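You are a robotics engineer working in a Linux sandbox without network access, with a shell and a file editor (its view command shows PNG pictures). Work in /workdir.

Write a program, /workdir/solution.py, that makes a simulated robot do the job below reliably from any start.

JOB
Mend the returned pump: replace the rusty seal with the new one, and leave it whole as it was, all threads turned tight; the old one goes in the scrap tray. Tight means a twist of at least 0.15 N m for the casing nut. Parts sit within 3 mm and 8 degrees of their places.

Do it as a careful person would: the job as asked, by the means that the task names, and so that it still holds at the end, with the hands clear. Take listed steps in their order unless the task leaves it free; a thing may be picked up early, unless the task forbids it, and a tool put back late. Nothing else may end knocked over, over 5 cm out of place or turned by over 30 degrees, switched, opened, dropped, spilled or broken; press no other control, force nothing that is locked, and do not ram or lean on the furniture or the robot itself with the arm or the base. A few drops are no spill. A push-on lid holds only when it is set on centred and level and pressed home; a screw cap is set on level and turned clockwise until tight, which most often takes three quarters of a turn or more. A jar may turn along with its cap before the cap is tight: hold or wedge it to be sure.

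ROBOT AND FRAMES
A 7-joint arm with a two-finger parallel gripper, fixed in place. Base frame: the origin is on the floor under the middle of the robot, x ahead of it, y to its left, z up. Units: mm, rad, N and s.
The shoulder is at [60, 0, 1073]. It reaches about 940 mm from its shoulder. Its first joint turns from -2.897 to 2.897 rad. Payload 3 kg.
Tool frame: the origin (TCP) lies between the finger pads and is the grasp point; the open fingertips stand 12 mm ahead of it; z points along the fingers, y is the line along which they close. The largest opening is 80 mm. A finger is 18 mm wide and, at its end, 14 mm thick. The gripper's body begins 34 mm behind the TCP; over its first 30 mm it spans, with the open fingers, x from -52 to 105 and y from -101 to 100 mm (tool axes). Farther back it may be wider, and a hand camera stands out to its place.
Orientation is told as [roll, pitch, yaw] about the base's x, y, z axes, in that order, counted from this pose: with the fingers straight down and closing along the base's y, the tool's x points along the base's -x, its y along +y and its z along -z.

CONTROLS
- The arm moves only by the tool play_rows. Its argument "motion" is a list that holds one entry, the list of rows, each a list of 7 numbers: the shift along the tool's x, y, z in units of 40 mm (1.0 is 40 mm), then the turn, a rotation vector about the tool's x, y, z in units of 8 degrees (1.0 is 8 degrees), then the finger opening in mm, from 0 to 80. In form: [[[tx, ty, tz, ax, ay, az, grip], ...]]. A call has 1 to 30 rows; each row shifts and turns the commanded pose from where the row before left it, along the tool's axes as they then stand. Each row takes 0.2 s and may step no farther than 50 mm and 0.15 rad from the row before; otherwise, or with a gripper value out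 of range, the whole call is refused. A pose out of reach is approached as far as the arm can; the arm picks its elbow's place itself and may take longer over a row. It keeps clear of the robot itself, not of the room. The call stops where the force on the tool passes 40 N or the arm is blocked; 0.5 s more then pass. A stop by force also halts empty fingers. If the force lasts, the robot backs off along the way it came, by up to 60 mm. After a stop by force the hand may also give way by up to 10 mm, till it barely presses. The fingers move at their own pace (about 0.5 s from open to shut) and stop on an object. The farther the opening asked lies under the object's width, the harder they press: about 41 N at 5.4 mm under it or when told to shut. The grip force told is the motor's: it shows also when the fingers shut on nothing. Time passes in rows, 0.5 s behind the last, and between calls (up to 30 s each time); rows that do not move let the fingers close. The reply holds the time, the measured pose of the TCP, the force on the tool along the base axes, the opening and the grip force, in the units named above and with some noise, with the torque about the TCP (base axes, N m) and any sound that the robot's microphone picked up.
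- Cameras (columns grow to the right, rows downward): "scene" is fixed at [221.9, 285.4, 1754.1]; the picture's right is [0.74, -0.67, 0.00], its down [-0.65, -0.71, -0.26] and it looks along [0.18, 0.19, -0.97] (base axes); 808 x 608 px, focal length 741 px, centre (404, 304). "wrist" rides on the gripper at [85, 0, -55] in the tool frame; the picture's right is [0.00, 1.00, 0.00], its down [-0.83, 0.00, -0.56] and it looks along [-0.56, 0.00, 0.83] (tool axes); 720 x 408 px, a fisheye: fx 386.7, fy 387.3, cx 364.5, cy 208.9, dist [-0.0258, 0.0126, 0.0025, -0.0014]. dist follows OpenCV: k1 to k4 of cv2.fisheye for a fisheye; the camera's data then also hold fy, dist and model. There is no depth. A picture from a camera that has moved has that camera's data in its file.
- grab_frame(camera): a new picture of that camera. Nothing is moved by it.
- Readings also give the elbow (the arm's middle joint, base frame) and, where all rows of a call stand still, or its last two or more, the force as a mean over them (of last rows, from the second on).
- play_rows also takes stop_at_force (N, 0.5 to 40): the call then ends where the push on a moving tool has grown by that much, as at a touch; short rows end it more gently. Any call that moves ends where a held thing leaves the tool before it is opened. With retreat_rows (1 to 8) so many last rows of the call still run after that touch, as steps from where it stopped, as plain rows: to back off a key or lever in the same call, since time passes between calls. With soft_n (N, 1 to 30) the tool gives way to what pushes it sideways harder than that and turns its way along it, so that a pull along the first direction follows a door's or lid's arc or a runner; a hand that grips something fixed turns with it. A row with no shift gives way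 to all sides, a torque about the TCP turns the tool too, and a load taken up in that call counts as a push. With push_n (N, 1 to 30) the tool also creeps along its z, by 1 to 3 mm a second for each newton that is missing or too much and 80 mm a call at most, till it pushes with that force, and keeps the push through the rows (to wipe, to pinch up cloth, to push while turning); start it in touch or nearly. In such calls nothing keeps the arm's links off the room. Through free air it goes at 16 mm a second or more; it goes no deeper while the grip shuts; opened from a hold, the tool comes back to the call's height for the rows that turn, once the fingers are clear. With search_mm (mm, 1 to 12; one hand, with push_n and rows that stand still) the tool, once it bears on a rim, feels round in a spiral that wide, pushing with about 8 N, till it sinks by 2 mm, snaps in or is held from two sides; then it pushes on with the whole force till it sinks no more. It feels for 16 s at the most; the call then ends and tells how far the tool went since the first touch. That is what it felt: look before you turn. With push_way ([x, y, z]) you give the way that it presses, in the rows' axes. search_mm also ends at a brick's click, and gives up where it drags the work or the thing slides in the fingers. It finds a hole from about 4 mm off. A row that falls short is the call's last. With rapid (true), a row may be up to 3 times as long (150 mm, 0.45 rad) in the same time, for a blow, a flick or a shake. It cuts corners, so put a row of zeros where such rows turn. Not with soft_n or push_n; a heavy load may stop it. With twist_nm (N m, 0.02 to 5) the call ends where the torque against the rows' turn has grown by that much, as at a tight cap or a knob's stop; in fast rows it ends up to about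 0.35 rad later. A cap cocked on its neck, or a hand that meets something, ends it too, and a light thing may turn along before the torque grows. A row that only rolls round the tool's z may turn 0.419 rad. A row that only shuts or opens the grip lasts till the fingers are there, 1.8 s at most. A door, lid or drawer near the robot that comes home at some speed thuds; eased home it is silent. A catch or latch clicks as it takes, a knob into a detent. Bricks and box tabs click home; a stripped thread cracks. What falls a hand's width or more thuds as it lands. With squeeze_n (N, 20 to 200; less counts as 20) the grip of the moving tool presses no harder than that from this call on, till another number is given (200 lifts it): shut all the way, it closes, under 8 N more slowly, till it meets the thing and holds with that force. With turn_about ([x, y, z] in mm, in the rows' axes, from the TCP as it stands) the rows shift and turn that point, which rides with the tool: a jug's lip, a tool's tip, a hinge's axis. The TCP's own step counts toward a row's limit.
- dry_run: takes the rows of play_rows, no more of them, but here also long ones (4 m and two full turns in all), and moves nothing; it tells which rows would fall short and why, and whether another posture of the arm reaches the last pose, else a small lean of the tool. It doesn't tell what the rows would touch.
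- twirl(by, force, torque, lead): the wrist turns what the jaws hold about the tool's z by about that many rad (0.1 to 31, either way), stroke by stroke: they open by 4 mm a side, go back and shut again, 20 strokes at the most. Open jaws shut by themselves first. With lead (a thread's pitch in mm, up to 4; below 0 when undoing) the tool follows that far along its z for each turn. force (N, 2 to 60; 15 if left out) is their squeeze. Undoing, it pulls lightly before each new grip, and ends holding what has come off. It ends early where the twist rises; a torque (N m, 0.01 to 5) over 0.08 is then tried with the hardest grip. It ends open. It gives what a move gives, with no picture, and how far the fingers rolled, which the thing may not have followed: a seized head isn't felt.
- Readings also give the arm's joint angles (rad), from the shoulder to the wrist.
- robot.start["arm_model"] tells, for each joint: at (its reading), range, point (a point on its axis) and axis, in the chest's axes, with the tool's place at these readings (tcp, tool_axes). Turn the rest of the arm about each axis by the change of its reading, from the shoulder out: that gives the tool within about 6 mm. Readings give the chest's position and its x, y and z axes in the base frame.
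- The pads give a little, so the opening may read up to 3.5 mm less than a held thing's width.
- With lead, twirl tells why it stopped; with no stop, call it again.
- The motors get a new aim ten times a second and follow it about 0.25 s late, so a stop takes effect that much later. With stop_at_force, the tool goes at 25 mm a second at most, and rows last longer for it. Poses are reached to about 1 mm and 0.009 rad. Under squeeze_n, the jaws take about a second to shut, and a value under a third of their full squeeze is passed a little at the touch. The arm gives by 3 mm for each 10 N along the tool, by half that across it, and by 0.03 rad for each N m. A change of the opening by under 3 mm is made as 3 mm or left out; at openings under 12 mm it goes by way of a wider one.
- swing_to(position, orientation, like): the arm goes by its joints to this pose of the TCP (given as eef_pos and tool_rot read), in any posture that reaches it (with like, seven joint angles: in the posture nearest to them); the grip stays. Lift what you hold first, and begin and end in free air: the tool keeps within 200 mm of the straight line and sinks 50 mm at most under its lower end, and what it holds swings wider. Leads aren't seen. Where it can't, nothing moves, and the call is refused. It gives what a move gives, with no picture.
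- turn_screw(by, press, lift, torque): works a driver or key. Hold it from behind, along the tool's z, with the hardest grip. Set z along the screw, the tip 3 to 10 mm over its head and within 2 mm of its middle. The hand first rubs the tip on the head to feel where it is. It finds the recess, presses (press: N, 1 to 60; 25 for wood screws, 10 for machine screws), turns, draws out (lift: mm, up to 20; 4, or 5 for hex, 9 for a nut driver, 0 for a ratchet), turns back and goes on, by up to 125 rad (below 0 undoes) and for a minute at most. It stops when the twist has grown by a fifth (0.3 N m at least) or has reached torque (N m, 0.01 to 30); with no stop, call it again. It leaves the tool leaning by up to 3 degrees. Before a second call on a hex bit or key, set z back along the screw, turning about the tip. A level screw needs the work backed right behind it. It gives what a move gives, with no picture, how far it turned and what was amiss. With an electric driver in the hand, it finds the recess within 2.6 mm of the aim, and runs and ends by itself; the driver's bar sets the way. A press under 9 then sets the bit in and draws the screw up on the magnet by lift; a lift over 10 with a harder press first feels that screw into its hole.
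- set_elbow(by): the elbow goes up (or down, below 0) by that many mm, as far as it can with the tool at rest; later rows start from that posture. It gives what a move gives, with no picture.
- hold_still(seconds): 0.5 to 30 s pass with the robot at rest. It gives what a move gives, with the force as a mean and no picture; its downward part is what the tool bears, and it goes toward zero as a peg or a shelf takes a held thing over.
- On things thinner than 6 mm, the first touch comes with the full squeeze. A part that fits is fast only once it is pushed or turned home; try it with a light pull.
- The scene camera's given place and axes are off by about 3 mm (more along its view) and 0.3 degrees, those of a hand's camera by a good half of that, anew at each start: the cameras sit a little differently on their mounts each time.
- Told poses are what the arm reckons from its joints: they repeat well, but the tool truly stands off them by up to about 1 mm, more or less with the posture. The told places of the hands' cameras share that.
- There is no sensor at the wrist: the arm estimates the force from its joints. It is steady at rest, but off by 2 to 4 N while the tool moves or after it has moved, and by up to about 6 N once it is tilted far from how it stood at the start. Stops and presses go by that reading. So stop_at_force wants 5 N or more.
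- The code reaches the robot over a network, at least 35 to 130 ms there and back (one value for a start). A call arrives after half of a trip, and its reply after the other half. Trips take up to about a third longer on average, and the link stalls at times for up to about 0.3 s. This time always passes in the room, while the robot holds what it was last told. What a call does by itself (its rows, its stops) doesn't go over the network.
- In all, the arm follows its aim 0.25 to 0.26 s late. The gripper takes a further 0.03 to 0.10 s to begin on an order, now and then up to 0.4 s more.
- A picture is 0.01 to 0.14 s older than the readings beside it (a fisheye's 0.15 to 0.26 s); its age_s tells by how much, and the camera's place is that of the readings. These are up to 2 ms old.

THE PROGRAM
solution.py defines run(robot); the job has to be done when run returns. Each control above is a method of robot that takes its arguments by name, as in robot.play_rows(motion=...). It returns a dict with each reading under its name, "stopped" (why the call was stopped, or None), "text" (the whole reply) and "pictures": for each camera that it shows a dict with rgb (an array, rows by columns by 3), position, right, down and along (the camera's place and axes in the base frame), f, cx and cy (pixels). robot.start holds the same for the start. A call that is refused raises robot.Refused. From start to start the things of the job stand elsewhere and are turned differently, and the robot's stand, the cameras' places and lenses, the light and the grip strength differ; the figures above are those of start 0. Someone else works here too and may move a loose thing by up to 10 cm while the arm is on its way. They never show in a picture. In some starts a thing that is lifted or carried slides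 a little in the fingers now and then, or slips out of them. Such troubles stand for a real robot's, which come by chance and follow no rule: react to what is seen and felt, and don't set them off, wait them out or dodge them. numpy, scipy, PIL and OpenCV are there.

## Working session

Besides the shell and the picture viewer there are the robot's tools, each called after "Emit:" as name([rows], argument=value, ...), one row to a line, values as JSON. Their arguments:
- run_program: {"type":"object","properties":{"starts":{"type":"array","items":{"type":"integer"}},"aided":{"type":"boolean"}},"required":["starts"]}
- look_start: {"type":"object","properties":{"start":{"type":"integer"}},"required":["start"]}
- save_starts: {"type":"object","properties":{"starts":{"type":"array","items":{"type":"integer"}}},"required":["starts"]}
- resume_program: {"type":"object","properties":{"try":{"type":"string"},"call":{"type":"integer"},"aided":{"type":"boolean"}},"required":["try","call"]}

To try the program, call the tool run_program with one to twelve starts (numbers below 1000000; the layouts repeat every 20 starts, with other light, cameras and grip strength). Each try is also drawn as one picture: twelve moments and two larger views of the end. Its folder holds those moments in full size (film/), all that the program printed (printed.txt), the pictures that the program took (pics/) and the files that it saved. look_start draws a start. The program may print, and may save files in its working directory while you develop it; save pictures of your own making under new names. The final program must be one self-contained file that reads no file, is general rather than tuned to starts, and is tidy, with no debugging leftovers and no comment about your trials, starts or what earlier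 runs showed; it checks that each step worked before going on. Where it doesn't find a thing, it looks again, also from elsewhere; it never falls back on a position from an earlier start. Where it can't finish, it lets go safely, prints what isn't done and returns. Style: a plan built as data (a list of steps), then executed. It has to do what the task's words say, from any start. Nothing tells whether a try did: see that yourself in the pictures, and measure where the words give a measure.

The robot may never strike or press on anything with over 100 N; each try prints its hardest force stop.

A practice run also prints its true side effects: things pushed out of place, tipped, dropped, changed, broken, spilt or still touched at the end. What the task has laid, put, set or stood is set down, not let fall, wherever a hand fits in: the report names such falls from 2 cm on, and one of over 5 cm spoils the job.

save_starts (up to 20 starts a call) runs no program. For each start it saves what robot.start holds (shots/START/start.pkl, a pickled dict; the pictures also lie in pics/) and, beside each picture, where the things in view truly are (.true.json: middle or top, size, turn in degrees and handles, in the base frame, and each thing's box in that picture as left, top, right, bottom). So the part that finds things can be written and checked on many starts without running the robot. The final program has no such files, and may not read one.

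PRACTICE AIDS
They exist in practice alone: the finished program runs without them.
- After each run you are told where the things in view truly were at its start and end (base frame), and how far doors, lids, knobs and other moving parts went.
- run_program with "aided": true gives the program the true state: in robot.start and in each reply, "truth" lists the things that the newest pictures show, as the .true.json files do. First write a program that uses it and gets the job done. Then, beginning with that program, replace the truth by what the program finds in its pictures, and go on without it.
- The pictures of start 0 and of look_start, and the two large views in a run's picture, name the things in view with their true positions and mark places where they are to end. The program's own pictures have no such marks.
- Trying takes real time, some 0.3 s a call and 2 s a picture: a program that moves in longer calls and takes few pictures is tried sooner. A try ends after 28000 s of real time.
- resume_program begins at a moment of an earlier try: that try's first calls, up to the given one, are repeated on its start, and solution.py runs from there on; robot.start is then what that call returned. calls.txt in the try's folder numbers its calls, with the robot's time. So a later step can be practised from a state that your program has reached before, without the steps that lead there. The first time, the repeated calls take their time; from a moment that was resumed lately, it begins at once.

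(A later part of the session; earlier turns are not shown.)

```bash
cd /workdir/dev && cat src/c_models.py src/d_map.py
```

```text
# ------------------------------------------------------------------- models

BRASS, BLUE, METAL, LIGHT = (0.7, 0.0, -0.7), (-0.4, -0.4, 0.8), (1.0, -0.7, 0.2), (0.35, 0.35, 0.35)
NOT_GREEN = (0.9, -1.1, 0.2)
STUD_CIRCLE, STUD_TIP, SHAFT_TIP = 48.0, 151.0, 124.0
STUD_WAYS = [heading(k * 2 * np.pi / 3) for k in range(3)]
PLATE_SIZE, PLATE_TOP = (124.0, 124.0), 6.0
COVER_EARS = 38.0
UPRIGHT, LYING, UPSIDE_DOWN = (0.0, 0.0), (np.pi / 2, np.pi / 3), (np.pi, 0.0)
ANY_WAY_UP = np.pi


def hole(radius, z, mix, **place):
    return Drum(radius, z, z, tuple(-value for value in mix), **place)


def raised(model, z, x=0.0, y=0.0):
    return [replace(drum, foot=drum.foot + z, top=drum.top + z, x=drum.x + x, y=drum.y + y) for drum in model]


def at_studs(model, z=0.0):
    return [drum for way in STUD_WAYS for drum in raised(model, z, *(STUD_CIRCLE * way[:2]))]


@dataclass(frozen=True)
class Kind:
    """A sort of part. Heights count from its foot."""
    model: list
    colours: tuple          # the masks in which it is spotted
    area: tuple             # the least and most that it covers there, in mm^2
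    seat: float             # the height of its foot over the bench when it is fitted
    holds: tuple            # heights and widths at which the pads can take it, the usual one first
    steady: float           # the tilt from which it still falls back on its foot
    rests: tuple = (UPRIGHT, LYING, UPSIDE_DOWN)    # the tilts and rolls at which it comes to rest

    @cached_property
    def points(self):
        return np.concatenate([drum.points for drum in self.model])

    @cached_property
    def core(self):
        """Points well inside the outline."""
        points = np.concatenate([drum.points for drum in self.model if drum.top > drum.foot])
        return 0.7 * points + 0.15 * self.height * UP

    @property
    def height(self):
        return self.points[:, 2].max()

    @property
    def radius(self):
        return np.linalg.norm(self.points[:, :2], axis=1).max()

    @property
    def grip(self):
        return self.holds[0][0] + PAD

    @property
    def width(self):
        return self.holds[0][1]

    def resting(self, frame, spot):
        """The pose, turned as frame is, with the middle over a spot and the lowest point level with it."""
        middle = frame[:, 2] * self.height / 2
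        return Pose(spot - at_height(middle, (self.points @ frame[2]).min()), frame)


def seal(top, bore):
    return [Drum(12.3, 0, 4, None, ANY, ANY), Drum(11.0, 4, 10.5), Drum(12.5, 10.7, 14, top, top, top, blunt=True),
            hole(bore, 14, top), hole(bore, 0, ANY)]


PAD = 8.0
NUT = Kind([Drum(7.0, 0, 3.5, None, None, ANY), Drum(11.1, 3.5, 13.8, BRASS, BRASS, BRASS),
            hole(3.6, 13.8, BRASS), hole(3.6, 0, BRASS)],
           ("brass",), (100, 800), seat=136, holds=((6, 22), (9, 22)), steady=0.45)
COVER = Kind([Drum(34.0, 0, 45.6, ANY, ANY, ANY), Drum(12.8, 46, 64.2, METAL), hole(9.0, 64.2, METAL),
              hole(31.0, 0, ANY), *at_studs([Drum(9.0, COVER_EARS, 46, ANY, ANY, ANY), hole(4.0, 46, LIGHT)])],
             ("other", "grey"), (300, 12000), seat=90, holds=((53, 26), (57, 26), (26, 68), (18, 68)), steady=0.45,
             rests=(UPRIGHT, LYING, UPSIDE_DOWN, (2.43, np.pi / 3), *product((2.68,), (-0.7, 0.0, 0.7))))
CLIP = Kind([Drum(8.9, 0, 11.3, ANY, ANY, ANY, blunt=True), hole(5.0, 0, LIGHT)],
            ("grey",), (100, 700), seat=116, holds=((5.5, 18),), steady=0.6)
IMPELLER = Kind([Drum(27.9, 3.8, 4.8, BRASS, None, BRASS), Drum(21.0, 0, 8.3, ANY, None, ANY),
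                 Drum(8.2, 8.3, 10.6, ANY), hole(5.4, 10.6, LIGHT), hole(5.4, 0, LIGHT)],
                ("brass",), (400, 3400), seat=105, holds=((5.5, 56),), steady=1.33,
                rests=tuple(product(np.linspace(0, np.pi, 11), (0.0,))))
OLD_SEAL = Kind(seal(ANY, 5.9), ("dull",), (150, 1000), seat=91, holds=((10.5, 25), (7, 25)),
                steady=ANY_WAY_UP, rests=(UPRIGHT, LYING))
NEW_SEAL = Kind(seal(BLUE, 5.2), ("blue", "dull"), (40, 1000), seat=91, holds=((5.5, 25), (7, 25)), steady=0.7)
STUD = [Drum(3.0, 137, STUD_TIP - 0.8, NOT_GREEN, NOT_GREEN, blunt=True)]
BODY = [Drum(37.0, 10, 90), Drum(30.1, 90, 93.3, METAL), hole(26.9, 93.6, METAL),
        Drum(4.8, 90, SHAFT_TIP - 2, None, ANY), *at_studs([Drum(2.9, 85, 137, None, ANY), *STUD])]
MOUNTING = [Box((-57, -23, 30), (-35, 23, 72)), Drum(49.0, 0, 24), Drum(39.0, 0, 86),
            *at_studs([Drum(10.0, 80, 90), Drum(4.5, 90, STUD_TIP)])]
PLATE = [Box((-62, -62, 0), (62, 62, PLATE_TOP))]
PUMP_BULK = [Drum(36.0, 5, 136), *at_studs([Drum(9.0, 83, 150)])]


@dataclass(eq=False)
class Part:
    """A part and what is known of it. place is pump, hand, loose or lost.
    In the hand its pose counts from the hand's."""
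    name: str
    kind: Kind
    place: str = "pump"
    stud: int = None
    pose: Pose = None

    @property
    def middle(self):
        return self.pose.carry(self.kind.height / 2 * UP)

    @property
    def top(self):
        return self.pose.carry(self.kind.points)[:, 2].max()

    def seat(self, pump):
        beside = 0.0 if self.stud is None else STUD_CIRCLE * STUD_WAYS[self.stud]
        return pump @ Pose(beside + self.kind.seat * UP)


def pumps_in(shot):
    """Poses at which three brass patches stand as the casing nuts do, the best first."""
    nuts = shot.blobs("brass", BENCH + NUT.seat + 10, *NUT.area)
    found = []
    for three in combinations(nuts, 3):
        miss = max(abs(apart(a, b) - STUD_CIRCLE * np.sqrt(3)) for a, b in combinations(three, 2))
        middle = np.mean(three, axis=0)
        around = np.array([[at_height(middle, BENCH) + 125 * heading(angle) for angle in np.arange(0, 6.2, 0.2)]])
        if miss < 12 and 250 < apart(middle, SHOULDER) < 850 and shot.sample(shot.masks["bench"], around).mean() > 0.3:
            yaw = np.angle(sum(np.exp(3j * bearing(nut - middle)) for nut in three)) / 3
            found.append((miss, Pose(at_height(middle, BENCH), spin(yaw))))
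    return [pose for _, pose in sorted(found, key=lambda entry: entry[0])]


TRAY_SIZE, TRAY_FLOOR, TRAY_RIM = (130.0, 100.0), 4.0, 28.0
TRAY_WALLS = [*(Box((x, -50, 0), (x + 4, 50, TRAY_RIM)) for x in (-65, 61)),
              *(Box((-65, y, 0), (65, y + 4, TRAY_RIM)) for y in (-50, 46))]


def tray_in(shot):
    """The pose of the red tray, if the picture shows the whole of it."""
    contours, _ = cv2.findContours(shot.masks["red"].astype(np.uint8), cv2.RETR_EXTERNAL, cv2.CHAIN_APPROX_NONE)
    for contour in sorted(contours, key=cv2.contourArea, reverse=True)[:3]:
        rim = np.array([shot.on_level(pixel, BENCH + 0.7 * TRAY_RIM)[:2] for pixel in cv2.convexHull(contour)[:, 0]])
        middle, sides, degrees = cv2.minAreaRect(rim.astype(np.float32))
        if np.all(np.abs(np.sort(sides)[::-1] - TRAY_SIZE - 5) < 20):
            return Pose(at_height(middle, BENCH), spin(np.radians(degrees + 90 * (sides[0] < sides[1]))))
    return None


# ---------------------------------------------------------- room for the hand

WRIST_MIDDLE, WRIST_EASY = -0.8, 2.4
PICK_TILTS = (0.0, -0.2, 0.2, -0.35, 0.35, -0.5, 0.55, -0.6, 0.7, 0.85, 1.0)
LEANING, ON_ITS_SIDE = 0.2, 80.0
EYE, SIGHT = np.array([85.0, 0.0, -55.0]), np.array([-0.56, 0.0, 0.83])


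def hand_pose(point, yaw, tilt=0.0):
    """The hand with its fingers down; a positive tilt raises the camera's side."""
    return Pose(np.asarray(point, float), spin(yaw) @ FINGERS_DOWN @ turn(tilt * Y))


def hand_yaw(pose):
    return bearing(pose.R[:, 1]) - np.pi / 2


def wrist_strain(point, yaw):
    """How far the last joint stands from the middle of its range with the hand at this yaw."""
    return abs(nearest_angle(bearing(point - SHOULDER) - yaw - WRIST_MIDDLE, 0.0))


def within_reach(hand):
    wrist = hand.p - 210 * hand.axis
    return (np.linalg.norm(wrist - SHOULDER) < 772 and apart(wrist, SHOULDER) > 230
            and hand.axis @ heading(bearing(hand.p - SHOULDER)) > -0.6
            and wrist_strain(hand.p, hand_yaw(hand)) < WRIST_EASY)


def viewing(point, yaw, height):
    """A hand pose at a height from which the camera looks at a point as steeply as the arm's reach allows."""
    for pull_in, tilt in product(np.arange(0, 400, 25), (0.55, 0.35, 0.15, 0.0)):
        frame = hand_pose(point, yaw, tilt).R
        eye, sight = frame @ EYE, frame @ SIGHT
        inward = heading(bearing(point - SHOULDER)) * np.sign(500 - apart(point, SHOULDER))
        hand = Pose(point + pull_in * inward - eye + sight * (height + eye[2] - point[2]) / sight[2], frame)
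        if within_reach(hand):
            return hand
    raise Trouble("the arm cannot look at that place")


def box_points(x, y, z):
    return list(product(*(np.linspace(low, high, int((high - low) / 12) + 2) for low, high in (x, y)), z))


HAND_BODY = np.array(box_points((-17, 17), (-101, 101), (-34,)) + box_points((-31, 31), (-103, 103), (-50, -100))
                     + box_points((-52, -29), (-45, 45), (-44, -82)) + box_points((30, 105), (-25, 25), (-48, -82))
                     + box_points((-50, 95), (-50, 50), (-105, -170)))
FINGER = np.array(box_points((-9, 9), (0, 14), (12, 5, -2)) + box_points((-11, 11), (0, 28), (-12, -23)))


def opening_for(width):
    return min(width + 12.0, 80.0)


def hand_points(opening):
    finger = FINGER + opening / 2 * Y
    return np.concatenate([HAND_BODY, finger, finger * (1, -1, 1)])


def wrist_discs(hand):
    """Middles and radii of level discs that fill the underside of the arm's wrist."""
    back = hand.p - 210 * hand.axis
    across = np.cross(hand.axis, back - SHOULDER)
    across /= np.linalg.norm(across)
    balls = [back, *(back + 88 * np.cross(hand.axis, across) + aside * across for aside in (-70, 0, 70))]
    middles = [ball - depth * UP for ball in balls for depth in (55, 40, 15)]
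    return np.array(middles), np.tile((25.0, 45.0, 58.0), len(balls))


def hand_floor(hand):
    """The highest floor that the hand stays clear of."""
    return min(hand.carry(HAND_BODY)[:, 2].min() - 4.0, hand.carry(FINGER)[:, 2].min() - 1.4)


def clasps(hand, width, points):
    """Whether the open hand gets down around these points without touching them, and has them between its pads."""
    x, y, z = np.concatenate([hand.shifted(lift * UP).inverse().carry(points) for lift in range(0, 50, 10)]).T
    fouls = (z < -31) & (abs(x) < 35) | (abs(x) < 12) & (abs(y) > opening_for(width) / 2 - 2) & (z < 14)
    between = y[:len(points)][((abs(x) < 8) & (z > -9) & (z < 9.5))[:len(points)]]
    return not fouls.any() and len(between) > 0 and np.ptp(between) > width - 2


def landings(kind, held):
    """Ways to put down a held part so that it comes to rest upright, or else on its side, the best first.

    Each is a cost, the hand's pose at yaw 0 over a floor at the origin, and how far the part then has to fall.
    """
    options = []
    for tilt in np.arange(-14, 28) * 0.05:
        hand = hand_pose(np.zeros(3), 0.0, tilt)
        pose = hand @ held
        rest = hand.shifted(kind.resting(pose.R, np.zeros(3)).p - pose.p)
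        fall = max(-hand_floor(rest), 0.0)
        cost = 15 * pose.tilt if pose.tilt < kind.steady else ON_ITS_SIDE + 150 * abs(pose.tilt - np.pi / 2)
        if fall < 18:
            options.append((cost + 5 * fall + abs(tilt), rest.shifted(fall * UP), fall))
    return sorted(options, key=lambda option: option[0])


def hand_at(point, yaw, tilt, width, points):
    """The hand with its pads at a point of a part, or as little above it as the floor allows, and that lift.
    The hand is None if it does not fit around the part."""
    hand = hand_pose(point, yaw, tilt)
    hand = hand.shifted(-PAD * hand.axis)
    lift = max(points[:, 2].min() - hand_floor(hand), 0.0)
    hand = hand.shifted(lift * UP)
    return hand if width < 70 and clasps(hand, width, points) else None, lift


def grasps(kind, pose, first_yaw=0.0):
    """Ways to take a part squarely, each a cost, the hand's pose and the width gripped.
    An upright part is best taken with the least lean, any other so that it can be turned upright."""
    points, upright, flat = pose.carry(kind.points), pose.tilt < LEANING, np.sin(pose.tilt) < LEANING
    yaws = first_yaw + YAWS if flat else bearing(pose.axis) + np.array([0.0, np.pi])
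    options = []
    for (height, width), tilt, higher in product(kind.holds[:1] if upright else kind.holds, PICK_TILTS, (0.0, 3.5)):
        for index, yaw in enumerate(yaws):
            hand, lift = hand_at(pose.carry(height * UP) + higher * UP, yaw, tilt, width, points)
            if hand is not None:
                if upright or kind.steady == ANY_WAY_UP:
                    cost = 150 * abs(tilt) + (12 * (index % 8 > 0) if kind is COVER else 0.05 * index)
                elif index == 0 or not flat or kind is COVER:
                    cost = min((option[0] for option in landings(kind, hand.inverse() @ pose)), default=np.inf)
                options.append((cost + 2 * (lift + higher), hand, width))
    return sorted(options, key=lambda option: option[0])


def cramped_grasps(kind, pose, first_yaw):
    """Ways to take a part across its whole width, from any side and off its middle, to get it into the open."""
    points, options = pose.carry(kind.points), []
    for yaw, tilt, aside in product(YAWS, PICK_TILTS, (0.0, -5.0, 5.0)):
        along = heading(yaw + (first_yaw if np.sin(pose.tilt) < LEANING else bearing(pose.axis)))
        across = np.cross(UP, along)
        middle, reaches = pose.carry(kind.height / 2 * UP), points @ across
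        point = middle + aside * along + ((reaches.min() + reaches.max()) / 2 - middle @ across) * across
        hand, lift = hand_at(point, bearing(along), tilt, np.ptp(reaches), points)
        if hand is not None:
            askew = abs(np.sin(2 * yaw) * np.sin(pose.tilt))
            options.append((10 * askew + 4 * abs(tilt) + 0.5 * abs(aside) + 0.5 * lift, hand, np.ptp(reaches)))
    return options


class BenchMap:
    """Where the bench around the pump is bare, on a grid."""
    CELL, SPAN = 2.5, 480.0

    def __init__(self, middle):
        offsets = np.arange(-self.SPAN, self.SPAN, self.CELL)
        self.points = at_height(middle, BENCH) + np.stack(
            [*np.meshgrid(offsets, offsets, indexing="ij"), np.zeros((len(offsets),) * 2)], axis=-1)
        self.bare = self.distances(middle) < 105

    def add(self, shot):
        count, labels, stats, _ = cv2.connectedComponentsWithStats(shot.masks["bench"].astype(np.uint8))
        wide = (stats[:, cv2.CC_STAT_AREA] > 0.03 * labels.size) & (np.arange(count) > 0)
        self.bare |= shot.sample(wide[labels], self.points) & shot.shows(self.points)

    def cells(self, points):
        index = np.rint((np.asarray(points)[..., :2] - self.points[0, 0, :2]) / self.CELL).astype(int)
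        return tuple(np.moveaxis(np.clip(index, 0, len(self.bare) - 1), -1, 0))

    def distances(self, point):
        return np.hypot(self.points[..., 0] - point[0], self.points[..., 1] - point[1])

    def inside(self, pose, size):
        return over(pose, size, self.points)


def depths(mask):
    """For each cell of a mask, how far in mm the nearest cell outside it is."""
    return cv2.distanceTransform(mask.astype(np.uint8), cv2.DIST_L2, cv2.DIST_MASK_PRECISE) * BenchMap.CELL


def over(pose, size, points):
    """Which points lie over a rectangle of this size."""
    return np.all(np.abs(pose.inverse().carry(points)[..., :2]) < np.array(size) / 2, axis=-1)


class Room:
    """The heights of what stands on the bench, and the room that this leaves.
    Whatever is neither bare bench nor known is taken to rise steeply from its edge."""

    def __init__(self, bench, floor, things):
        self.bench, self.floor = bench, floor
        patches, _ = ndimage.label(~ndimage.binary_closing(bench.bare, iterations=3))
        foreign = (patches > 0) & (np.bincount(patches.ravel())[patches] * bench.CELL ** 2 > 1200)
        self.from_edge = depths(~foreign)
        heights = 12.0 * foreign + 2.0 * depths(foreign)
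        solids = [pose.carry(solid.points) for model, pose in things for solid in model]
        tops = [max(round(points[:, 2].max() - self.floor, 1), 0.0) for points in solids]
        for points, top in zip(solids, tops):
            corners = cv2.convexHull(np.stack(bench.cells(points)[::-1], axis=1).astype(np.int32))
            heights = np.maximum(heights, cv2.fillConvexPoly(np.zeros_like(heights), corners, top))
        self.levels = np.unique(np.float32([*np.arange(0.0, 280.0, 8.0), *tops]))
        self.heights, self.gaps = np.float32(heights), {}

    def gaps_at(self, layer):
        """For each cell, how far it is from anything higher than a level; inside that, less than zero."""
        if layer not in self.gaps:
            free, half = self.heights <= self.levels[layer], self.bench.CELL / 2
            self.gaps[layer] = np.where(free, depths(free) - half, half - depths(~free))
        return self.gaps[layer]

    def gap_of_hand(self, hand, opening):
        """The least level distance from the hand and wrist to anything that reaches up to it."""
        if not within_reach(hand):
            return -np.inf
        middles, radii = wrist_discs(hand)
        points = np.concatenate([middles, hand.carry(hand_points(opening))])
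        radii = np.pad(radii, (0, len(points) - len(radii)))
        layers = np.maximum(np.searchsorted(self.levels, points[:, 2] - self.floor - 1.0) - 1, 0)
        rows, columns = self.bench.cells(points)
        return min((self.gaps_at(layer)[rows, columns] - radii)[layers == layer].min() for layer in set(layers))
```

```bash
cd /workdir/dev && cat src/e_arm.py src/f_look.py
```

```text
# ---------------------------------------------------------------------- arm

SHIFT_UNIT, TURN_UNIT, SHUT = 40.0, np.radians(8.0), 0.0
GIVE = 0.3


class Arm:
    """Moves, grips and pictures. aim is the commanded pose, from which all rows count."""

    def __init__(self, robot):
        self.robot, self.state = robot, robot.start
        self.opening = float(np.clip(robot.start["grip_width"], 0.0, 80.0))
        self.least_width = None
        self.aim, self.mount = self.pose, np.zeros(6)

    @property
    def pose(self):
        return Pose(np.array(self.state["eef_pos"], float),
                    Rotation.from_euler("xyz", self.state["tool_rot"]).as_matrix() @ FINGERS_DOWN)

    @property
    def wrist(self):
        return self.state["joint angles"][6]

    @property
    def width(self):
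        return self.state["grip_width"]

    @property
    def lifting_force(self):
        return self.state["force"][2]

    def call(self, control, **arguments):
        """Run a control; tells whether it ran to its end."""
        self.state = getattr(self.robot, control)(**arguments)
        if self.state["stopped"] or control == "twirl" or "push_n" in arguments:
            self.aim = self.pose
        if self.least_width is not None and self.width < self.least_width:
            self.least_width, self.aim = None, self.pose
            raise Dropped("the part slipped out of the fingers")
        return not self.state["stopped"]

    def play(self, rows, **options):
        for first in range(0, len(rows), 30):
            some = np.array(rows[first:first + 30], float)
            for row in some:
                self.aim = self.aim @ Pose(row[:3] * SHIFT_UNIT, turn(row[3:6] * TURN_UNIT))
            self.opening = some[-1, 6]
            if not self.call("play_rows", motion=[some.tolist()], **options):
                return False
        return True

    def rows_to(self, target, step=45.0):
        """Rows along a straight line; the hand turns the way that the wrist's range allows."""
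        start = self.aim
        shift = target.p - start.p
        sweep = nearest_angle(bearing(target.p - SHOULDER) - bearing(start.p - SHOULDER), 0.0)
        yaw = nearest_angle(hand_yaw(target) - hand_yaw(start), 0.0)
        if abs(yaw) > 0.3:
            yaw = nearest_angle(yaw, self.wrist + sweep - WRIST_MIDDLE)
        lean = turn_of(start.R.T @ spin(-yaw) @ target.R)
        count = int(max(np.linalg.norm(shift) / step, np.hypot(yaw, 1.2 * np.linalg.norm(lean)) / 0.13)) + 1
        frames = [spin(yaw * share) @ start.R @ turn(lean * share) for share in np.linspace(0, 1, count + 1)]
        return [[*(before.T @ shift / count / SHIFT_UNIT), *(turn_of(before.T @ after) / TURN_UNIT), self.opening]
                for before, after in zip(frames, frames[1:])]

    def go(self, target, step=45.0, **options):
        """A move through free air, where the measured pose also tells something about the aim."""
        free = self.play(self.rows_to(target, step), **options)
        shift, twist = self.pose.p - self.aim.p, turn_of(self.pose.R @ self.aim.R.T)
        share = 1.0 if np.linalg.norm(shift) > 2.5 or np.linalg.norm(twist) > 0.02 else 0.3
        self.aim = Pose(self.aim.p + share * shift, turn(share * twist) @ self.aim.R)
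        return free

    def reach(self, target, within=2.5, step=45.0, **options):
        """Go to a pose, and correct what is left over."""
        for _ in range(3):
            free = self.go(target, step, **options)
            miss = np.linalg.norm(self.pose.p - target.p)
            if free and miss < within:
                return
        if not free or miss > 4.0:
            raise Trouble("the hand did not get to its place")

    def rise(self, z):
        if self.pose.p[2] < z - 5:
            self.reach(Pose(at_height(self.aim.p, z), self.aim.R), within=20.0)

    def travel(self, target, height):
        """Go up to a safe height, which a leaning hand raises, across, and down to the target."""
        height += 150 * max(np.pi - min(self.aim.tilt, target.tilt) - 0.6, 0.0)
        if apart(self.pose.p, target.p) > 8 or np.linalg.norm(turn_of(self.pose.R.T @ target.R)) > 0.1:
            self.rise(height)
            if target.p[2] < height - 5:
                self.reach(Pose(at_height(target.p, height), target.R), within=8.0)
        self.reach(target)

    def nudge(self, down, step=2.0, **options):
        """Shift the commanded pose straight down, whatever load the arm is under."""
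        count = int(abs(down) / step) + 1
        shift = self.aim.R.T @ UP * -down / count / SHIFT_UNIT
        return self.play([[*shift, 0, 0, 0, self.opening]] * count, **options)

    def still(self, opening):
        return [[0, 0, 0, 0, 0, 0, opening]]

    def roll(self, angle, opening, rate=0.41):
        count = int(abs(angle) / rate) + 1
        return [[0, 0, 0, 0, 0, angle / count / TURN_UNIT, opening]] * count

    def jaws(self, opening):
        self.least_width = None
        if opening != self.opening:
            self.play(self.still(opening))

    def grip(self, width):
        """Shut the jaws on a part of this width; from now on its loss is noticed."""
        self.jaws(SHUT)
        if not width - 4.5 < self.width < width + 2.0:
            raise Trouble(f"the jaws shut to {self.width:.1f} mm instead of {width:.0f} mm")
        self.least_width = self.width - 5.0

    def look(self, camera="wrist"):
        self.call("hold_still", seconds=0.5)
        picture = self.robot.grab_frame(camera=camera)["pictures"][camera]
        return Shot(picture, self.mount, self.pose, self.width) if camera == "wrist" else Shot(picture)


# ------------------------------------------------------------------ looking

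OVERLOOK = BENCH + 330
SEEN = 0.33


class Lookout:
    """What is known of the bench, and the ways to learn it."""

    def __init__(self, robot):
        self.robot, self.arm = robot, Arm(robot)
        self.pump = self.tray = self.bench = self.held = None
        self.parts = {part.name: part for part in [
            *(Part(f"nut {k + 1}", NUT, stud=k) for k in range(3)),
            Part("cover", COVER), Part("clip", CLIP), Part("impeller", IMPELLER),
            Part("rusty seal", OLD_SEAL), Part("new seal", NEW_SEAL, "lost")]}

    @property
    def level(self):
        return self.pump.p[2]

    @property
    def cruise(self):
        """The height at which the hand and what it holds pass over everything. A lost part may lie on the pump."""
        tops = [part.top for part in self.placed("loose")]
        tops += [BENCH + STUD_TIP + 1.5 * part.kind.radius for part in self.placed("lost")]
        return max([BENCH + STUD_TIP + 4, *tops]) + (80 if self.held is not None and self.held.kind is COVER else 45)

    def placed(self, place, without=None):
        return [part for part in self.parts.values() if part.place == place and part is not without]

    def pump_model(self, without=None):
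        model = list(BODY)
        for part in self.placed("pump", without):
            model += raised(part.kind.model, part.kind.seat, *part.seat(Pose(np.zeros(3))).p[:2])
        return model

    def things(self, without=None):
        """The models and poses of all that is known to stand on the bench."""
        loose = [(part.kind.model, part.pose) for part in self.placed("loose", without)]
        return [(self.pump_model() + MOUNTING, self.pump), (TRAY_WALLS, self.tray), *loose]

    def room(self, without=None):
        return Room(self.bench, self.level, [(PLATE, self.pump), *self.things(without)])

    def floor_at(self, spot):
        """The point under a spot on which a loose part rests."""
        on_plate, in_tray = over(self.pump, np.add(PLATE_SIZE, 8), spot), over(self.tray, TRAY_SIZE, spot)
        decks = [drum.top for drum in self.pump_model() if drum.radius > max(apart(spot, self.pump.p), 20)]
        return at_height(spot, self.level + max(PLATE_TOP * on_plate, TRAY_FLOOR * in_tray, *decks))

    def stud_yaw(self, offset):
        """Of the hand's yaws that stand at an offset to a stud, the easiest for the wrist."""
        return min((self.pump.yaw + bearing(way) + offset for way in STUD_WAYS),
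                   key=lambda yaw: wrist_strain(self.pump.p, yaw + 0.5))

    def overlook(self, point, yaw, height=OVERLOOK):
        self.arm.travel(viewing(at_height(point, BENCH), yaw, height), height)
        return self.arm.look()

    def fitted_pump(self, shot, reach=0.0, step=1.0):
        turned = [Pose(self.pump.p, spin(yaw) @ self.pump.R) for yaw in np.linspace(-0.3, 0.3, 31)]
        pose = best_of([shot], self.pump_model(), turned, disc(reach, step)) if reach else self.pump
        return fit([shot], self.pump_model(), pose, (1.5, 1.5, 0, 0, 0, 0.03), reaches=(6, 4, 3, 2, 1.5, 1.5))

    def measure_pump(self, shot):
        """Correct the pump's pose. If it is far off, find the pump again and have the step start over."""
        for reach in (0.0, 4.0):
            pose, met = self.fitted_pump(shot, reach)
            if met > 0.25:
                self.pump = pose
                return
        pose, met = self.fitted_pump(self.overlook(self.pump.p, bearing(self.pump.p - SHOULDER)), 110.0, 2.5)
        self.pump = pose if met > SEEN else self.pump
        raise Trouble("the pump is not as it was")

    def view_pump(self, yaw):
        self.arm.travel(hand_pose(at_height(self.pump.p, self.cruise), yaw), self.cruise)
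        return self.arm.look()

    def height_on_pump(self, part, shot):
        """How far over its seat a part sits on its shaft or stud, or None if it is not there."""
        seat, model = part.seat(self.pump), part.kind.model
        shot.in_front = [(self.pump_model(without=part), self.pump)]
        level, _ = best_placed([shot], model, seat, np.arange(-1, 36, 0.3)[:, None] * UP)
        for play in ((0.3, 0.3, 1.0, 0, 0, 0), (1.0, 1.0, 1.0, 0.15, 0.15, 0)):
            pose, met = fit([shot], model, level, play)
            if met > SEEN and pose.p[2] > seat.p[2] - 2 and believable([shot], part.kind, pose, met):
                return pose.p[2] - seat.p[2]
        return None

    def sight_pump(self):
        """Candidates for the pump from one picture after another."""
        yield from pumps_in(Shot(self.robot.start["pictures"]["scene"]))
        for sweep in (0.0, 0.6, 1.1, -0.6):
            yield from pumps_in(self.overlook(SHOULDER + 480 * heading(sweep), sweep, BENCH + 450))
            yield from pumps_in(self.arm.look("scene"))

    def survey(self):
        """Find the pump, set the hand's camera right on it, map the bench and find the tray and the new seal."""
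        for sighting in self.sight_pump():
            ahead = bearing(sighting.p - SHOULDER)
            far = [self.overlook(sighting.p, ahead)]
            near = [pose for pose in pumps_in(far[0]) if apart(pose.p, sighting.p) < 60]
            if near:
                break
        else:
            raise Trouble("the pump is nowhere to be seen")
        far += [self.overlook(near[0].p + 110 * heading(ahead + way), ahead + yaw)
                for way, yaw in ((1.6, -1.4), (3.1, 0.0), (-1.6, 1.6))]
        close = []
        for yaw, aside, height in ((2.9, 0, 210), (1.5, 60, 225), (1.5, -60, 225), (0.0, 0, 210), (-1.5, 0, 210)):
            point = at_height(near[0].p, BENCH + height) + aside * heading(ahead + yaw + np.pi / 2)
            self.arm.travel(hand_pose(point, ahead + yaw), BENCH + 200)
            close.append(self.arm.look())
        model = self.pump_model()
        pose, _ = best_placed(close, model, near[0], disc(6, 1))
        pose, met = fit(close + far, model, pose, (3, 3, 2, 0, 0, 0.05), mount=self.arm.mount,
                        reaches=(9, 7, 5, 4, 3, 2, 1.5, 1.5, 1.5))
        if met < 0.35:
            raise Trouble("the pump's outline does not fit the pictures")
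        self.pump, self.bench = square_to_plate(pose, far), BenchMap(pose.p)
        for shot in far + [Shot(self.robot.start["pictures"]["scene"])]:
            self.bench.add(shot)
        self.find_tray(far)
        self.bench.bare |= self.bench.inside(self.tray, np.add(TRAY_SIZE, 30))
        self.find(self.parts["new seal"], far)

    def lookouts(self, near, shots=()):
        """Pictures of the bench, from near a point at first and then from all around the pump."""
        yield from shots
        if near is not None:
            for yaw in (0.0, 1.5):
                yield self.overlook(near, bearing(near - SHOULDER) + yaw)
        ahead = bearing(self.pump.p - SHOULDER)
        for way, yaw in ((1.6, 0.0), (3.1, 1.5), (-1.6, 0.0), (-1.6, -1.3), (0.0, 1.5), (1.6, 1.5)):
            point = self.pump.p + (190 if way else 120) * heading(ahead + way)
            yield self.overlook(point, bearing(point - SHOULDER) + yaw)
            yield self.arm.look("scene")

    def find_tray(self, shots=()):
        for shot in self.lookouts(None if self.tray is None else self.tray.p, shots):
            tray = tray_in(shot)
            if tray is not None and apart(tray.p, self.pump.p) < 480:
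                self.tray = tray
                return shot
        raise Trouble("the scrap tray is nowhere to be seen")

    def find(self, part, shots=()):
        """Search for a part on its seat, where it was last, all over the bench, and on and around the pump."""
        last, part.place = None if part.pose is None else part.middle, "lost"
        if last is not None and apart(last, self.pump.p) < 90:
            if self.height_on_pump(part, self.view_pump(self.stud_yaw(np.pi))) is not None:
                part.place = "pump"
                return
        room, tried = self.room(), []
        for spot in self.suspects(part, last, shots):
            if room.from_edge[self.bench.cells(spot)] > 3 and all(apart(spot, other) > 10 for other in tried):
                tried.append(spot)
                if self.identify(part, spot, room):
                    return
        raise Trouble(f"the {part.name} is nowhere to be seen")

    def suspects(self, part, last, shots):
        """Spots at which a part may lie, the likelier ones first."""
        kind = part.kind
        if last is not None and (last[2] < self.level + kind.height + 20 or apart(last, self.pump.p) < 30):
            yield last
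        for count, shot in enumerate(self.lookouts(last, shots)):
            for colour in kind.colours:
                shot.in_front = self.things() + [(PLATE, self.pump)] * (colour in ("other", "dull"))
                spots = shot.blobs(colour, self.level + 0.6 * kind.height, *kind.area)
                yield from sorted(spots, key=lambda spot: apart(spot, self.pump.p if last is None else last))
            if count == 1 and last is not None:
                yield self.pump.p
        yield from (self.pump.carry(68 * heading(angle)) for angle in YAWS)

    def overlaps(self, kind, pose):
        """Whether a part at this pose would lie inside something else."""
        inside = np.zeros(len(kind.core), bool)
        for model, other in self.things():
            points = (other.inverse() @ pose).carry(kind.core)
            inside |= hidden(model, points + 0.01, points)
        return inside.mean() > 0.3

    def close_views(self, spot, room):
        """Two pictures of a spot, from as near as there is room and from different sides."""
        arm, shots, into_pump, inward = self.arm, [], self.pump.inverse(), heading(bearing(SHOULDER - spot))
        yaws = sorted(YAWS, key=lambda yaw: wrist_strain(spot, yaw))
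        for lift, pull_in, yaw in product((65, 110, 160, 210), (0, 40, 80, 120), yaws):
            hand = hand_pose(spot + lift * UP + pull_in * inward, yaw)
            ray = hand.inverse().carry(spot) - EYE
            screened = hidden(PUMP_BULK, into_pump.carry(hand.carry(EYE)), into_pump.carry(spot))
            if (ray @ SIGHT > 0.9 * np.linalg.norm(ray) and (not screened or apart(spot, self.pump.p) < 40)
                    and all(abs(nearest_angle(yaw - hand_yaw(shot.hand), 0.0)) > 1.0 for shot in shots)
                    and room.gap_of_hand(hand, 80.0) > 8):
                arm.travel(at_least(hand, self.cruise), self.cruise)
                arm.jaws(80.0)
                if not arm.go(hand, stop_at_force=10):
                    arm.rise(arm.pose.p[2] + 20)
                shots.append(arm.look())
                shots[-1].in_front = self.things()
                if len(shots) == 2:
                    break
        return shots

    def identify(self, part, spot, room):
        """Look whether a part lies near a spot, and which way up."""
        kind, perched = part.kind, apart(spot, self.pump.p) < 40
        floor = self.floor_at(self.pump.p if perched else spot)
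        shots = self.close_views(floor + kind.height * UP, room)
        pose, met = lying_pose(shots, kind, floor, perched)
        if not believable(shots, kind, pose, met) or self.overlaps(kind, pose):
            return False
        part.place, part.pose = "loose", pose
        return True


def square_to_plate(pump, shots):
    """The pump's pose, turned by whole studs so that its axes are those of its base plate."""
    def bench_in_corners(pose):
        corners = pose.carry([[(x, y, PLATE_TOP) for x, y in product((-58, -50, 50, 58), repeat=2)]])
        return sum(np.sum(shot.sample(shot.masks["bench"], corners) & shot.shows(corners)) for shot in shots)
    return min((Pose(pump.p, spin(bearing(way)) @ pump.R) for way in STUD_WAYS), key=bench_in_corners)


def believable(shots, kind, pose, met):
    """Whether a fitted outline is met well enough and filled with the part's colour in every picture.
    The cover's colour tells nothing, as it is much like the bench's."""
    points = pose.carry(kind.core)
    for shot in [] if kind is COVER else shots:
        shown = points[shot.shows(points)][None]
        if shown.size > 30 and sum(shot.sample(shot.masks[colour], shown).mean() for colour in kind.colours) < 0.35:
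            return False
    return met > (0.7 * SEEN if "brass" in kind.colours else SEEN)


def lying_pose(shots, kind, spot, perched):
    """Of the ways in which a part can rest near a spot, the one that the pictures show, and the share of edges met.
    A perched part may rest on anything, and so at any height."""
    step = float(np.clip(kind.radius / 8, 1.2, 3.5 if perched else 2.5))
    shifts = disc(40.0 if perched or kind is COVER else 16.0, step)
    if perched and kind.radius > 20:
        shifts = np.concatenate([shifts + lift * UP for lift in np.arange(-0.45, 0.7, 0.11) * kind.radius])
    soft, found = [shot.softened(1.1 * step) for shot in shots], []
    for tilt, roll in kind.rests:
        yaws = YAWS if np.sin(tilt) > 0.01 else YAWS[:8] if kind is COVER else YAWS[:1]
        poses = [kind.resting(spin(yaw) @ turn(tilt * Y) @ spin(roll), spot) for yaw in yaws]
        guesses = [best_placed(soft, kind.model, pose, shifts, every=int(step)) for pose in poses]
        play = (3, 3, 3, 0.15, 0.15, 0.15) if perched or (tilt and kind.radius > 20) else (3, 3, 1, 0.05, 0.05, 0.15)
        for pose, _ in sorted(guesses, key=lambda guess: -guess[1])[:3]:
            pose, met = fit(shots, kind.model, pose, play, reaches=(7, 5, 4, 3, 2, 1.5, 1.5, 1.5))
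            found.append((best_placed(shots, kind.model, pose)[1], pose, met))
    _, pose, met = max(found, key=lambda entry: entry[0])
    return Pose(pose.p, spin(pose.yaw)) if pose.tilt < 0.06 else pose, met
```

```bash
cd /workdir/dev && cat src/g_handle.py src/h_job.py src/i_plan.py
```

```text
# ----------------------------------------------------------------- handling

class Handler(Lookout):
    """Takes loose parts and sets them down."""

    def grasp_for(self, part):
        """The hand pose and the width at which to take a loose part, or None if there is no room."""
        room, kind = self.room(without=part), part.kind
        first_yaw = part.pose.yaw if kind is COVER else self.stud_yaw(np.pi)
        for options, least, enough in ((grasps, 3.0, 18.0), (cramped_grasps, -1.0, 7.0)):
            rated = []
            for cost, hand, width in options(kind, part.pose, first_yaw):
                gap = room.gap_of_hand(hand, opening_for(width))
                if gap > least:
                    rated.append((cost - 18 * min(gap / enough, 1.0), hand, width))
            if rated:
                return min(rated, key=lambda option: option[0])[1:]
        return None

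    def hover(self, part):
        """Bring the open hand over a loose part; returns the grasp."""
        grasp = self.grasp_for(part)
        if grasp is None:
            part.place = "lost"
            raise Trouble(f"there is no room for the hand at the {part.name}")
        self.arm.travel(grasp[0].shifted(60 * UP), self.cruise)
        self.arm.jaws(opening_for(grasp[1]))
        return grasp

    def examine(self, part):
        """Measure a loose part from just above the place where it should be; tells whether it is there."""
        self.hover(part)
        kind, shots = part.kind, [self.arm.look()]
        shots[0].in_front = self.things(without=part)
        pose, _ = best_placed(shots, kind.model, part.pose, disc(10, 0.7))
        pose, met = fit(shots, kind.model, pose, (2, 2, 0.3, 0, 0, 0.1 * (kind is COVER or pose.tilt > LEANING)))
        there = believable(shots, kind, pose, met)
        if there:
            part.pose = pose
        return there

    def measure_held(self, shot):
        """Check that the held part still sits in the hand as it was taken, and refine its place there."""
        part, hand = self.held, shot.hand
        model, taken, twist = part.kind.model, hand @ part.pose, 0.03 * (part.kind is COVER)
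        pad = hand.carry(PAD * UP)
        tipped = [Pose(pad + frame @ (taken.p - pad), frame @ taken.R)
                  for frame in (turn(hand.R[:, 1] * angle) for angle in np.arange(-0.24, 0.25, 0.04))]
        slid = best_of([shot], model, tipped, disc(7, 0.5, hand.R[:, 0], hand.axis))
        _, slid_met = fit([shot], model, slid, (1.5, 1, 1.5, 0, 0.05, twist), hand.R)
        pose, _ = best_placed([shot], model, taken, disc(1.5, 0.25, hand.R[:, 0], hand.R[:, 1]))
        pose, met = fit([shot], model, pose, (0.5, 0.5, 0.3, 0, 0.003, twist), hand.R, reaches=(2, 1.5, 1.5, 1.5))
        if met < max(0.15, 0.65 * slid_met):
            raise Trouble(f"the {part.name} has shifted in the fingers")
        part.pose = hand.inverse() @ pose
        shot.in_front = [(model, pose)]

    def take(self, part, pose, width):
        self.arm.grip(width)
        self.held, part.place, part.pose = part, "hand", self.arm.pose.inverse() @ pose

    def release(self, place):
        part, self.held = self.held, None
        part.place, part.pose = place, self.arm.pose @ part.pose
        self.arm.jaws(opening_for(self.arm.width + 1.0))

    def come_down(self, target, gaps):
        """Approach slowly from above, in stages."""
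        for gap in gaps:
            if not self.arm.go(target.shifted(gap * UP), step=12.0 if gap > 5 else 3.0, stop_at_force=10):
                if self.arm.pose.p[2] > target.p[2] + gap + 1.5:
                    raise Trouble("the hand touched something on its way down")

    def pick_up(self, part):
        """Take a loose part, or note it as lost if it is not in its place. If the cover is in the way, move that."""
        cover = self.parts["cover"]
        if cover in self.placed("loose", part) and apart(cover.middle, part.middle) < 130 and not self.grasp_for(part):
            self.pick_up(cover)
            if self.held is cover:
                self.park()
        if not self.examine(part):
            part.place = "lost"
            return
        hand, width = self.hover(part)
        part.place = "lost"
        self.come_down(hand, (22, 7, 0))
        self.take(part, part.pose, width)
        if not self.arm.go(self.arm.aim.shifted(25 * UP), step=12.0):
            raise Trouble(f"the {part.name} is caught")

    def free_spots(self, part):
        """Places on the bench near the hand that leave room around a part and its neighbours, the best first."""
        kind, room, bench = part.kind, self.room(), self.bench
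        from_pump, from_shoulder = bench.distances(self.pump.p), bench.distances(SHOULDER)
        lack = (np.maximum(kind.radius + 45 - room.gaps_at(0), 0) + np.maximum(kind.radius + 80 - room.from_edge, 0)
                + np.maximum(kind.radius + 140 - from_pump, 0) + np.maximum(abs(from_shoulder - 540) - 170, 0))
        for other in self.placed("loose"):
            if COVER in (kind, other.kind):
                lack += np.maximum(150 - bench.distances(other.middle), 0)
        cost = bench.distances(self.arm.aim.p) + 0.3 * from_pump + 8 * lack
        cost[bench.inside(self.tray, TRAY_SIZE)] = np.inf
        spots = bench.points[::5, ::5].reshape(-1, 3)[cost[::5, ::5].argsort(axis=None)[:300]]
        return [at_height(spot, self.level) for spot in spots]

    def landing_at(self, spots):
        """The hand's pose for putting the held part on the first spot that has room, and the fall that is left.
        A part that comes to lie on its side is laid so that the next grasp can set it upright."""
        part, room, opening = self.held, self.room(), opening_for(self.arm.width + 1.0)

        def roomy(hand, width):
            return all(room.gap_of_hand(hand @ Pose(np.zeros(3), spin(roll)), opening_for(width)) > 12
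                       for roll in (-0.3, 0.3))

        for _, rest, fall in landings(part.kind, part.pose):
            lying = rest @ part.pose
            next_grasps = grasps(part.kind, lying) if lying.tilt > part.kind.steady else []
            next_grasps = [(hand, width) for cost, hand, width in next_grasps if cost < next_grasps[0][0] + 20]
            for spot in spots:
                frames = [Pose(spot, spin(hand_yaw(self.arm.aim) + yaw)) for yaw in YAWS]
                gaps = np.array([room.gap_of_hand(frame @ rest, opening) for frame in frames])
                for k in np.argsort(np.minimum(YAWS, 2 * np.pi - YAWS) - np.minimum(gaps, 22)):
                    if gaps[k] > 8 and (not next_grasps or any(roomy(frames[k] @ hand, width)
                                                               for hand, width in next_grasps)):
                        return frames[k] @ rest, fall
        raise Trouble(f"there is no room to put the {part.name} down")

    def set_down(self, spots):
        arm, part = self.arm, self.held
        hand, fall = self.landing_at(spots)
        arm.travel(hand.shifted(40 * UP), self.cruise)
        self.come_down(hand, (14,))
        for _ in range(4):
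            before = arm.pose.p[2]
            arm.go(hand.shifted(-4 * UP * (fall < 0.5)), step=1.3, stop_at_force=6)
            if arm.pose.p[2] < hand.p[2] + 1.5 or arm.pose.p[2] > before - 0.6:
                break
        self.release("loose")
        if part.pose.tilt < 0.1 and hand.tilt > np.pi - 0.1 and fall < 2.0:
            part.pose = Pose(self.floor_at(part.pose.p), spin(part.pose.yaw))
        else:
            part.place = "lost"
        arm.reach(arm.aim.shifted((part.kind.height + 25) * UP), within=8.0)

    def park(self):
        self.set_down(self.free_spots(self.held))


# ------------------------------------------------------------------- repair

FINGERTIP, DEEPEST, SEATED = 12.3, STUD_TIP - 42, 1.4
PITCH, THREAD, STROKE, TIGHT = 1.0, 6.0, 4.7, 0.18
WRIST_HIGH, WRIST_LOW = 1.5, -3.1
PROBES = [np.zeros(3), *(0.8 * heading(k * np.pi / 3) for k in (0, 2, 4, 1, 3, 5))]


class Job(Handler):
    """The steps of the repair. Each goes by where its part is, so that it can be tried again after a mishap."""

    def fetch(self, part, upright=True):
        """Get a part into the hand from wherever it is. To have it upright and centred in the upright hand,
        it is set down and taken anew as often as that needs."""
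        for _ in range(24):
            if part.place == "lost":
                self.find(part)
            elif part.place == "loose":
                self.pick_up(part)
            elif part.place == "pump" and part.kind is NUT:
                self.unscrew(part)
            elif part.place == "pump":
                self.pull_off(part)
            elif upright and (part.pose.tilt < np.pi - 0.08 or apart(part.pose.p, np.zeros(3)) > 3.0):
                self.park()
            else:
                return
        raise Trouble(f"the {part.name} cannot be taken as it has to be")

    def take_off(self, part):
        """Take a part off the pump and lay it aside."""
        if part.place == "lost":
            self.find(part)
        if part.place == "pump" or apart(part.middle, self.pump.p) < 100:
            self.fetch(part, upright=False)
            self.park()

    def scrap(self, part):
        """Take a part off the pump and put it into the tray. If it fell in, it is set down anew where a hand fits."""
        if part.place == "lost":
            self.find(part)
        self.find_tray()
        if part.place != "loose" or not self.in_tray(part) or self.grasp_for(part):
            self.fetch(part, upright=False)
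            self.set_down([self.floor_at(self.tray.carry((x, y, 0)))
                           for x, y in product((0, 15, -15, 30, -30), (0, 12, -12))])
            self.find_tray()
            self.find(part)
        if not self.in_tray(part):
            raise Trouble(f"the {part.name} is not in the tray")

    def in_tray(self, part):
        return over(self.tray, np.subtract(TRAY_SIZE, 15), part.middle) and part.middle[2] < self.level + TRAY_RIM

    def locate(self, part, yaw):
        """Measure where a part sits on the pump; returns its height over its seat."""
        shot = self.view_pump(yaw)
        self.measure_pump(shot)
        height = self.height_on_pump(part, shot)
        if height is None and part.pose is not None:
            part.place = "lost"
            raise Trouble(f"the {part.name} is not on the pump")
        height = 0.0 if height is None or height < SEATED else height
        part.pose = part.seat(self.pump).shifted(height * UP)
        return height

    def check_seated(self, part, yaw):
        if self.locate(part, yaw) > 0:
            raise Trouble(f"the {part.name} does not sit on its seat")

    def pull_off(self, part):
        kind, arm = part.kind, self.arm
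        yaw = self.stud_yaw(0.0 if kind is COVER else np.pi)
        self.locate(part, yaw)
        arm.jaws(opening_for(kind.width + 2.0 * (kind is IMPELLER)))
        hand = hand_pose(part.pose.p + kind.grip * UP, nearest_angle(self.pump.yaw, yaw, np.pi / 3))
        hand = at_least(hand, self.level + DEEPEST)
        arm.reach(at_least(hand.shifted(25 * UP), self.level + STUD_TIP + 22))
        self.come_down(hand, (18, 6, 0))
        self.take(part, part.pose, kind.width)
        arm.nudge(-14.0, step=2.0)
        if not arm.go(Pose(at_height(hand.p, self.cruise), hand.R), step=10.0):
            raise Trouble(f"the {part.name} does not come off")

    def hand_for(self, pose, yaw):
        """The hand pose, at about this yaw, that gives the held part a pose."""
        held, upright = self.held.pose, hand_pose(pose.p, yaw).R
        if self.held.kind is COVER:
            return min((Pose(pose.p, spin(bearing(way)) @ pose.R) @ held.inverse() for way in STUD_WAYS),
                       key=lambda hand: abs(nearest_angle(hand_yaw(hand) - yaw, 0.0)))
        frame = swing_between(upright @ held.axis, pose.axis) @ upright
        return Pose(pose.p - frame @ held.p, frame)

    def line_up(self, part, yaw, entry):
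        """Bring the held part over its seat and measure both; returns the hand's pose at the seat."""
        arm = self.arm
        above = self.hand_for(part.seat(self.pump), yaw)
        arm.travel(Pose(at_height(above.p, self.cruise), above.R), self.cruise)
        arm.reach(at_least(above.shifted((entry + 25) * UP), self.level + STUD_TIP + 30))
        shot = arm.look()
        self.measure_held(shot)
        if part.kind is not COVER:
            self.measure_pump(shot)
        seat = part.seat(self.pump)
        if part.kind is NUT:
            stud = seat.shifted(-NUT.seat * UP)
            stud, _ = best_placed([shot], STUD, stud, disc(2.5, 0.25))
            stud, met = fit([shot], STUD, stud, (1, 1, 0, 0, 0, 0), reaches=(2, 1.5, 1.5))
            seat = stud.shifted(NUT.seat * UP) if met > 0.4 else seat
        return self.hand_for(seat, yaw)

    def thread(self, hand, entry):
        """Feel the held part onto the tip of its shaft or studs, which it meets entry mm over the hand's goal."""
        self.come_down(hand, (entry + 16, entry + 8))
        for offset in PROBES:
            self.come_down(hand.shifted(offset), (entry + 3,))
            if self.push_to(hand.p[2] + entry - 5.0, 10.0) < 2.0:
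                return
            self.arm.nudge(-3.5, step=4.0)
        raise Trouble(f"the {self.held.name} does not go on")

    def push_to(self, z, force):
        """Push down until the hand is at this height or bears this force; returns what is left to go."""
        arm, idle = self.arm, self.arm.lifting_force
        arm.nudge(arm.pose.p[2] - z, step=1.3, stop_at_force=force)
        for _ in range(12):
            left, spare = arm.pose.p[2] - z, force - (arm.lifting_force - idle)
            if left < 0.6 or spare < 3:
                break
            arm.nudge(min(left + 0.5, GIVE * spare), step=1.5)
        left = arm.pose.p[2] - z
        arm.nudge(arm.aim.p[2] - arm.pose.p[2], step=3.0)
        return left

    def press_home(self, part, force):
        """Press on a fitted part with the fingertips; tells by how much it stands too high."""
        arm = self.arm
        top = part.seat(self.pump).p + (part.kind.height + FINGERTIP) * UP
        hand = hand_pose(top, self.stud_yaw(np.pi))
        arm.travel(at_least(hand, self.level + SHAFT_TIP + 28), self.cruise)
        arm.jaws(13.0 if part.kind is not CLIP else 4.0)
        self.come_down(hand, (8,))
        return self.push_to(top[2] - 1.5, force) - 1.5

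    def fit_on_shaft(self, part):
        kind, yaw = part.kind, self.stud_yaw(np.pi)
        entry, force = SHAFT_TIP - kind.seat, 16.0 if kind is IMPELLER else 30.0
        self.fetch(part)
        hand = self.line_up(part, yaw, entry)
        self.thread(hand, entry)
        self.push_to(max(hand.p[2], self.level + DEEPEST), force)
        self.release("pump")
        if self.press_home(part, force) > 2.0:
            raise Trouble(f"the {part.name} is not home")
        self.check_seated(part, yaw)

    def fit_cover(self, part):
        yaw, entry = self.stud_yaw(0.0), STUD_TIP - COVER.seat - COVER_EARS
        if part.place == "loose":
            self.measure_pump(self.view_pump(yaw))
        self.fetch(part)
        hand = self.line_up(part, yaw, entry)
        self.thread(hand, entry)
        if self.push_to(hand.p[2] - 1.0, 18.0) > 2.5:
            raise Trouble("the cover does not go down over the studs")
        self.release("pump")
        self.check_seated(part, yaw)

    def wound_yaw(self, wrist):
        """The hand's yaw over the pump with the last joint at about this angle."""
        return bearing(self.pump.p - SHOULDER) - wrist

    def wind_wrist(self, angle):
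        self.arm.play(self.arm.roll(angle - self.arm.wrist, self.arm.opening))

    def stroke(self, point, angle):
        """Centre the open hand on a nut, turn the nut once, let go and turn back."""
        arm, opening = self.arm, opening_for(NUT.width)
        rows = (arm.rows_to(hand_pose(point, hand_yaw(arm.aim))) + arm.still(SHUT) + arm.roll(angle, SHUT)
                + arm.still(opening) + arm.roll(-angle, opening))
        if not arm.play(rows):
            raise Trouble("the hand was stopped while it turned a nut")

    def comes_free(self):
        """Pull lightly at the gripped nut, and leave it lifted if it follows."""
        before = self.arm.pose.p[2]
        self.arm.nudge(-3.0, step=3.5)
        if self.arm.pose.p[2] - before > 1.7:
            return True
        self.arm.nudge(3.0, step=3.5)
        return False

    def unscrew(self, part):
        arm, opening = self.arm, opening_for(NUT.width)
        height = self.locate(part, self.wound_yaw(WRIST_HIGH))
        grip = part.pose.p + NUT.grip * UP
        arm.jaws(opening)
        arm.reach(hand_pose(at_height(grip, self.cruise), hand_yaw(arm.aim)))
        self.wind_wrist(WRIST_HIGH)
        self.come_down(hand_pose(grip, hand_yaw(arm.aim)), (22, 8, 0))
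        seat, rise = part.seat(self.pump), PITCH * STROKE / (2 * np.pi)
        while height + rise < THREAD:
            self.stroke(seat.p + (NUT.grip + height + rise / 2) * UP, -STROKE)
            height += rise
        height = max(height, THREAD)
        for _ in range(8):
            arm.go(hand_pose(seat.p + (NUT.grip + height) * UP, hand_yaw(arm.aim)))
            arm.jaws(SHUT)
            arm.play(arm.roll(-STROKE, SHUT))
            held = arm.pose.inverse() @ seat.shifted(height * UP)
            if self.comes_free():
                self.take(part, arm.pose @ held, NUT.width)
                arm.go(arm.aim.shifted(16 * UP), step=4.0)
                return
            arm.play(arm.still(opening) + arm.roll(STROKE, opening))
        raise Trouble(f"the {part.name} does not come off")

    def screw_on(self, part):
        arm, yaw, entry = self.arm, self.wound_yaw(WRIST_LOW), STUD_TIP - NUT.seat
        self.fetch(part)
        hand = self.line_up(part, yaw, entry)
        self.thread(hand, entry)
        self.push_to(hand.p[2] + THREAD - 1.0, 7.0)
        self.release("pump")
        self.wind_wrist(WRIST_LOW)
        grip, height = at_height(arm.aim.p, self.level + NUT.seat + NUT.grip), THREAD
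        while height > -0.5:
            height -= PITCH * STROKE / (2 * np.pi)
            self.stroke(grip + max(height, 0.0) * UP, STROKE)
        for _ in range(3):
            arm.call("twirl", by=4.0, lead=PITCH, force=30, torque=TIGHT)
            if "twist" in (arm.state["stopped"] or ""):
                break
        else:
            raise Trouble(f"the {part.name} does not get tight")
        self.check_seated(part, yaw)

    def recover(self):
        """After a mishap, note what the hand has lost, get it into free air and lay aside what it holds."""
        arm = self.arm
        if self.held is not None and arm.least_width is None:
            part, self.held = self.held, None
            part.place, part.pose = "lost", arm.pose @ part.pose
        if self.held is None and arm.opening < arm.width:
            arm.jaws(opening_for(arm.width))
        arm.rise(self.cruise)
        if self.held is not None:
            part = self.held
            self.park()
            part.place = "lost"

    def withdraw(self):
        self.arm.rise(OVERLOOK)


# --------------------------------------------------------------------- plan

NUTS = ("nut 1", "nut 2", "nut 3")
PLAN = [
    ("survey",),
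    *(("take_off", part) for part in (*NUTS, "cover", "clip", "impeller")),
    ("scrap", "rusty seal"),
    *(("fit_on_shaft", part) for part in ("new seal", "impeller", "clip")),
    ("fit_cover", "cover"),
    *(("screw_on", nut) for nut in NUTS),
    ("withdraw",),
]
ATTEMPTS = 8


def carry_out(job, step):
    """Try a step until it works; tells whether it did."""
    action, *names = step
    for attempt in range(ATTEMPTS):
        try:
            if attempt:
                job.recover()
            getattr(job, action)(*(job.parts[name] for name in names))
            return True
        except (Trouble, job.robot.Refused) as trouble:
            print(f"{' '.join(step)}: {trouble}")
    return False


def run(robot):
    job = Job(robot)
    for index, step in enumerate(PLAN):
        if not carry_out(job, step):
            carry_out(job, ("recover",))
            print("Not done:", "; ".join(" ".join(step) for step in PLAN[index:]))
            return
    print("The pump has its new seal and is closed tight.")
```

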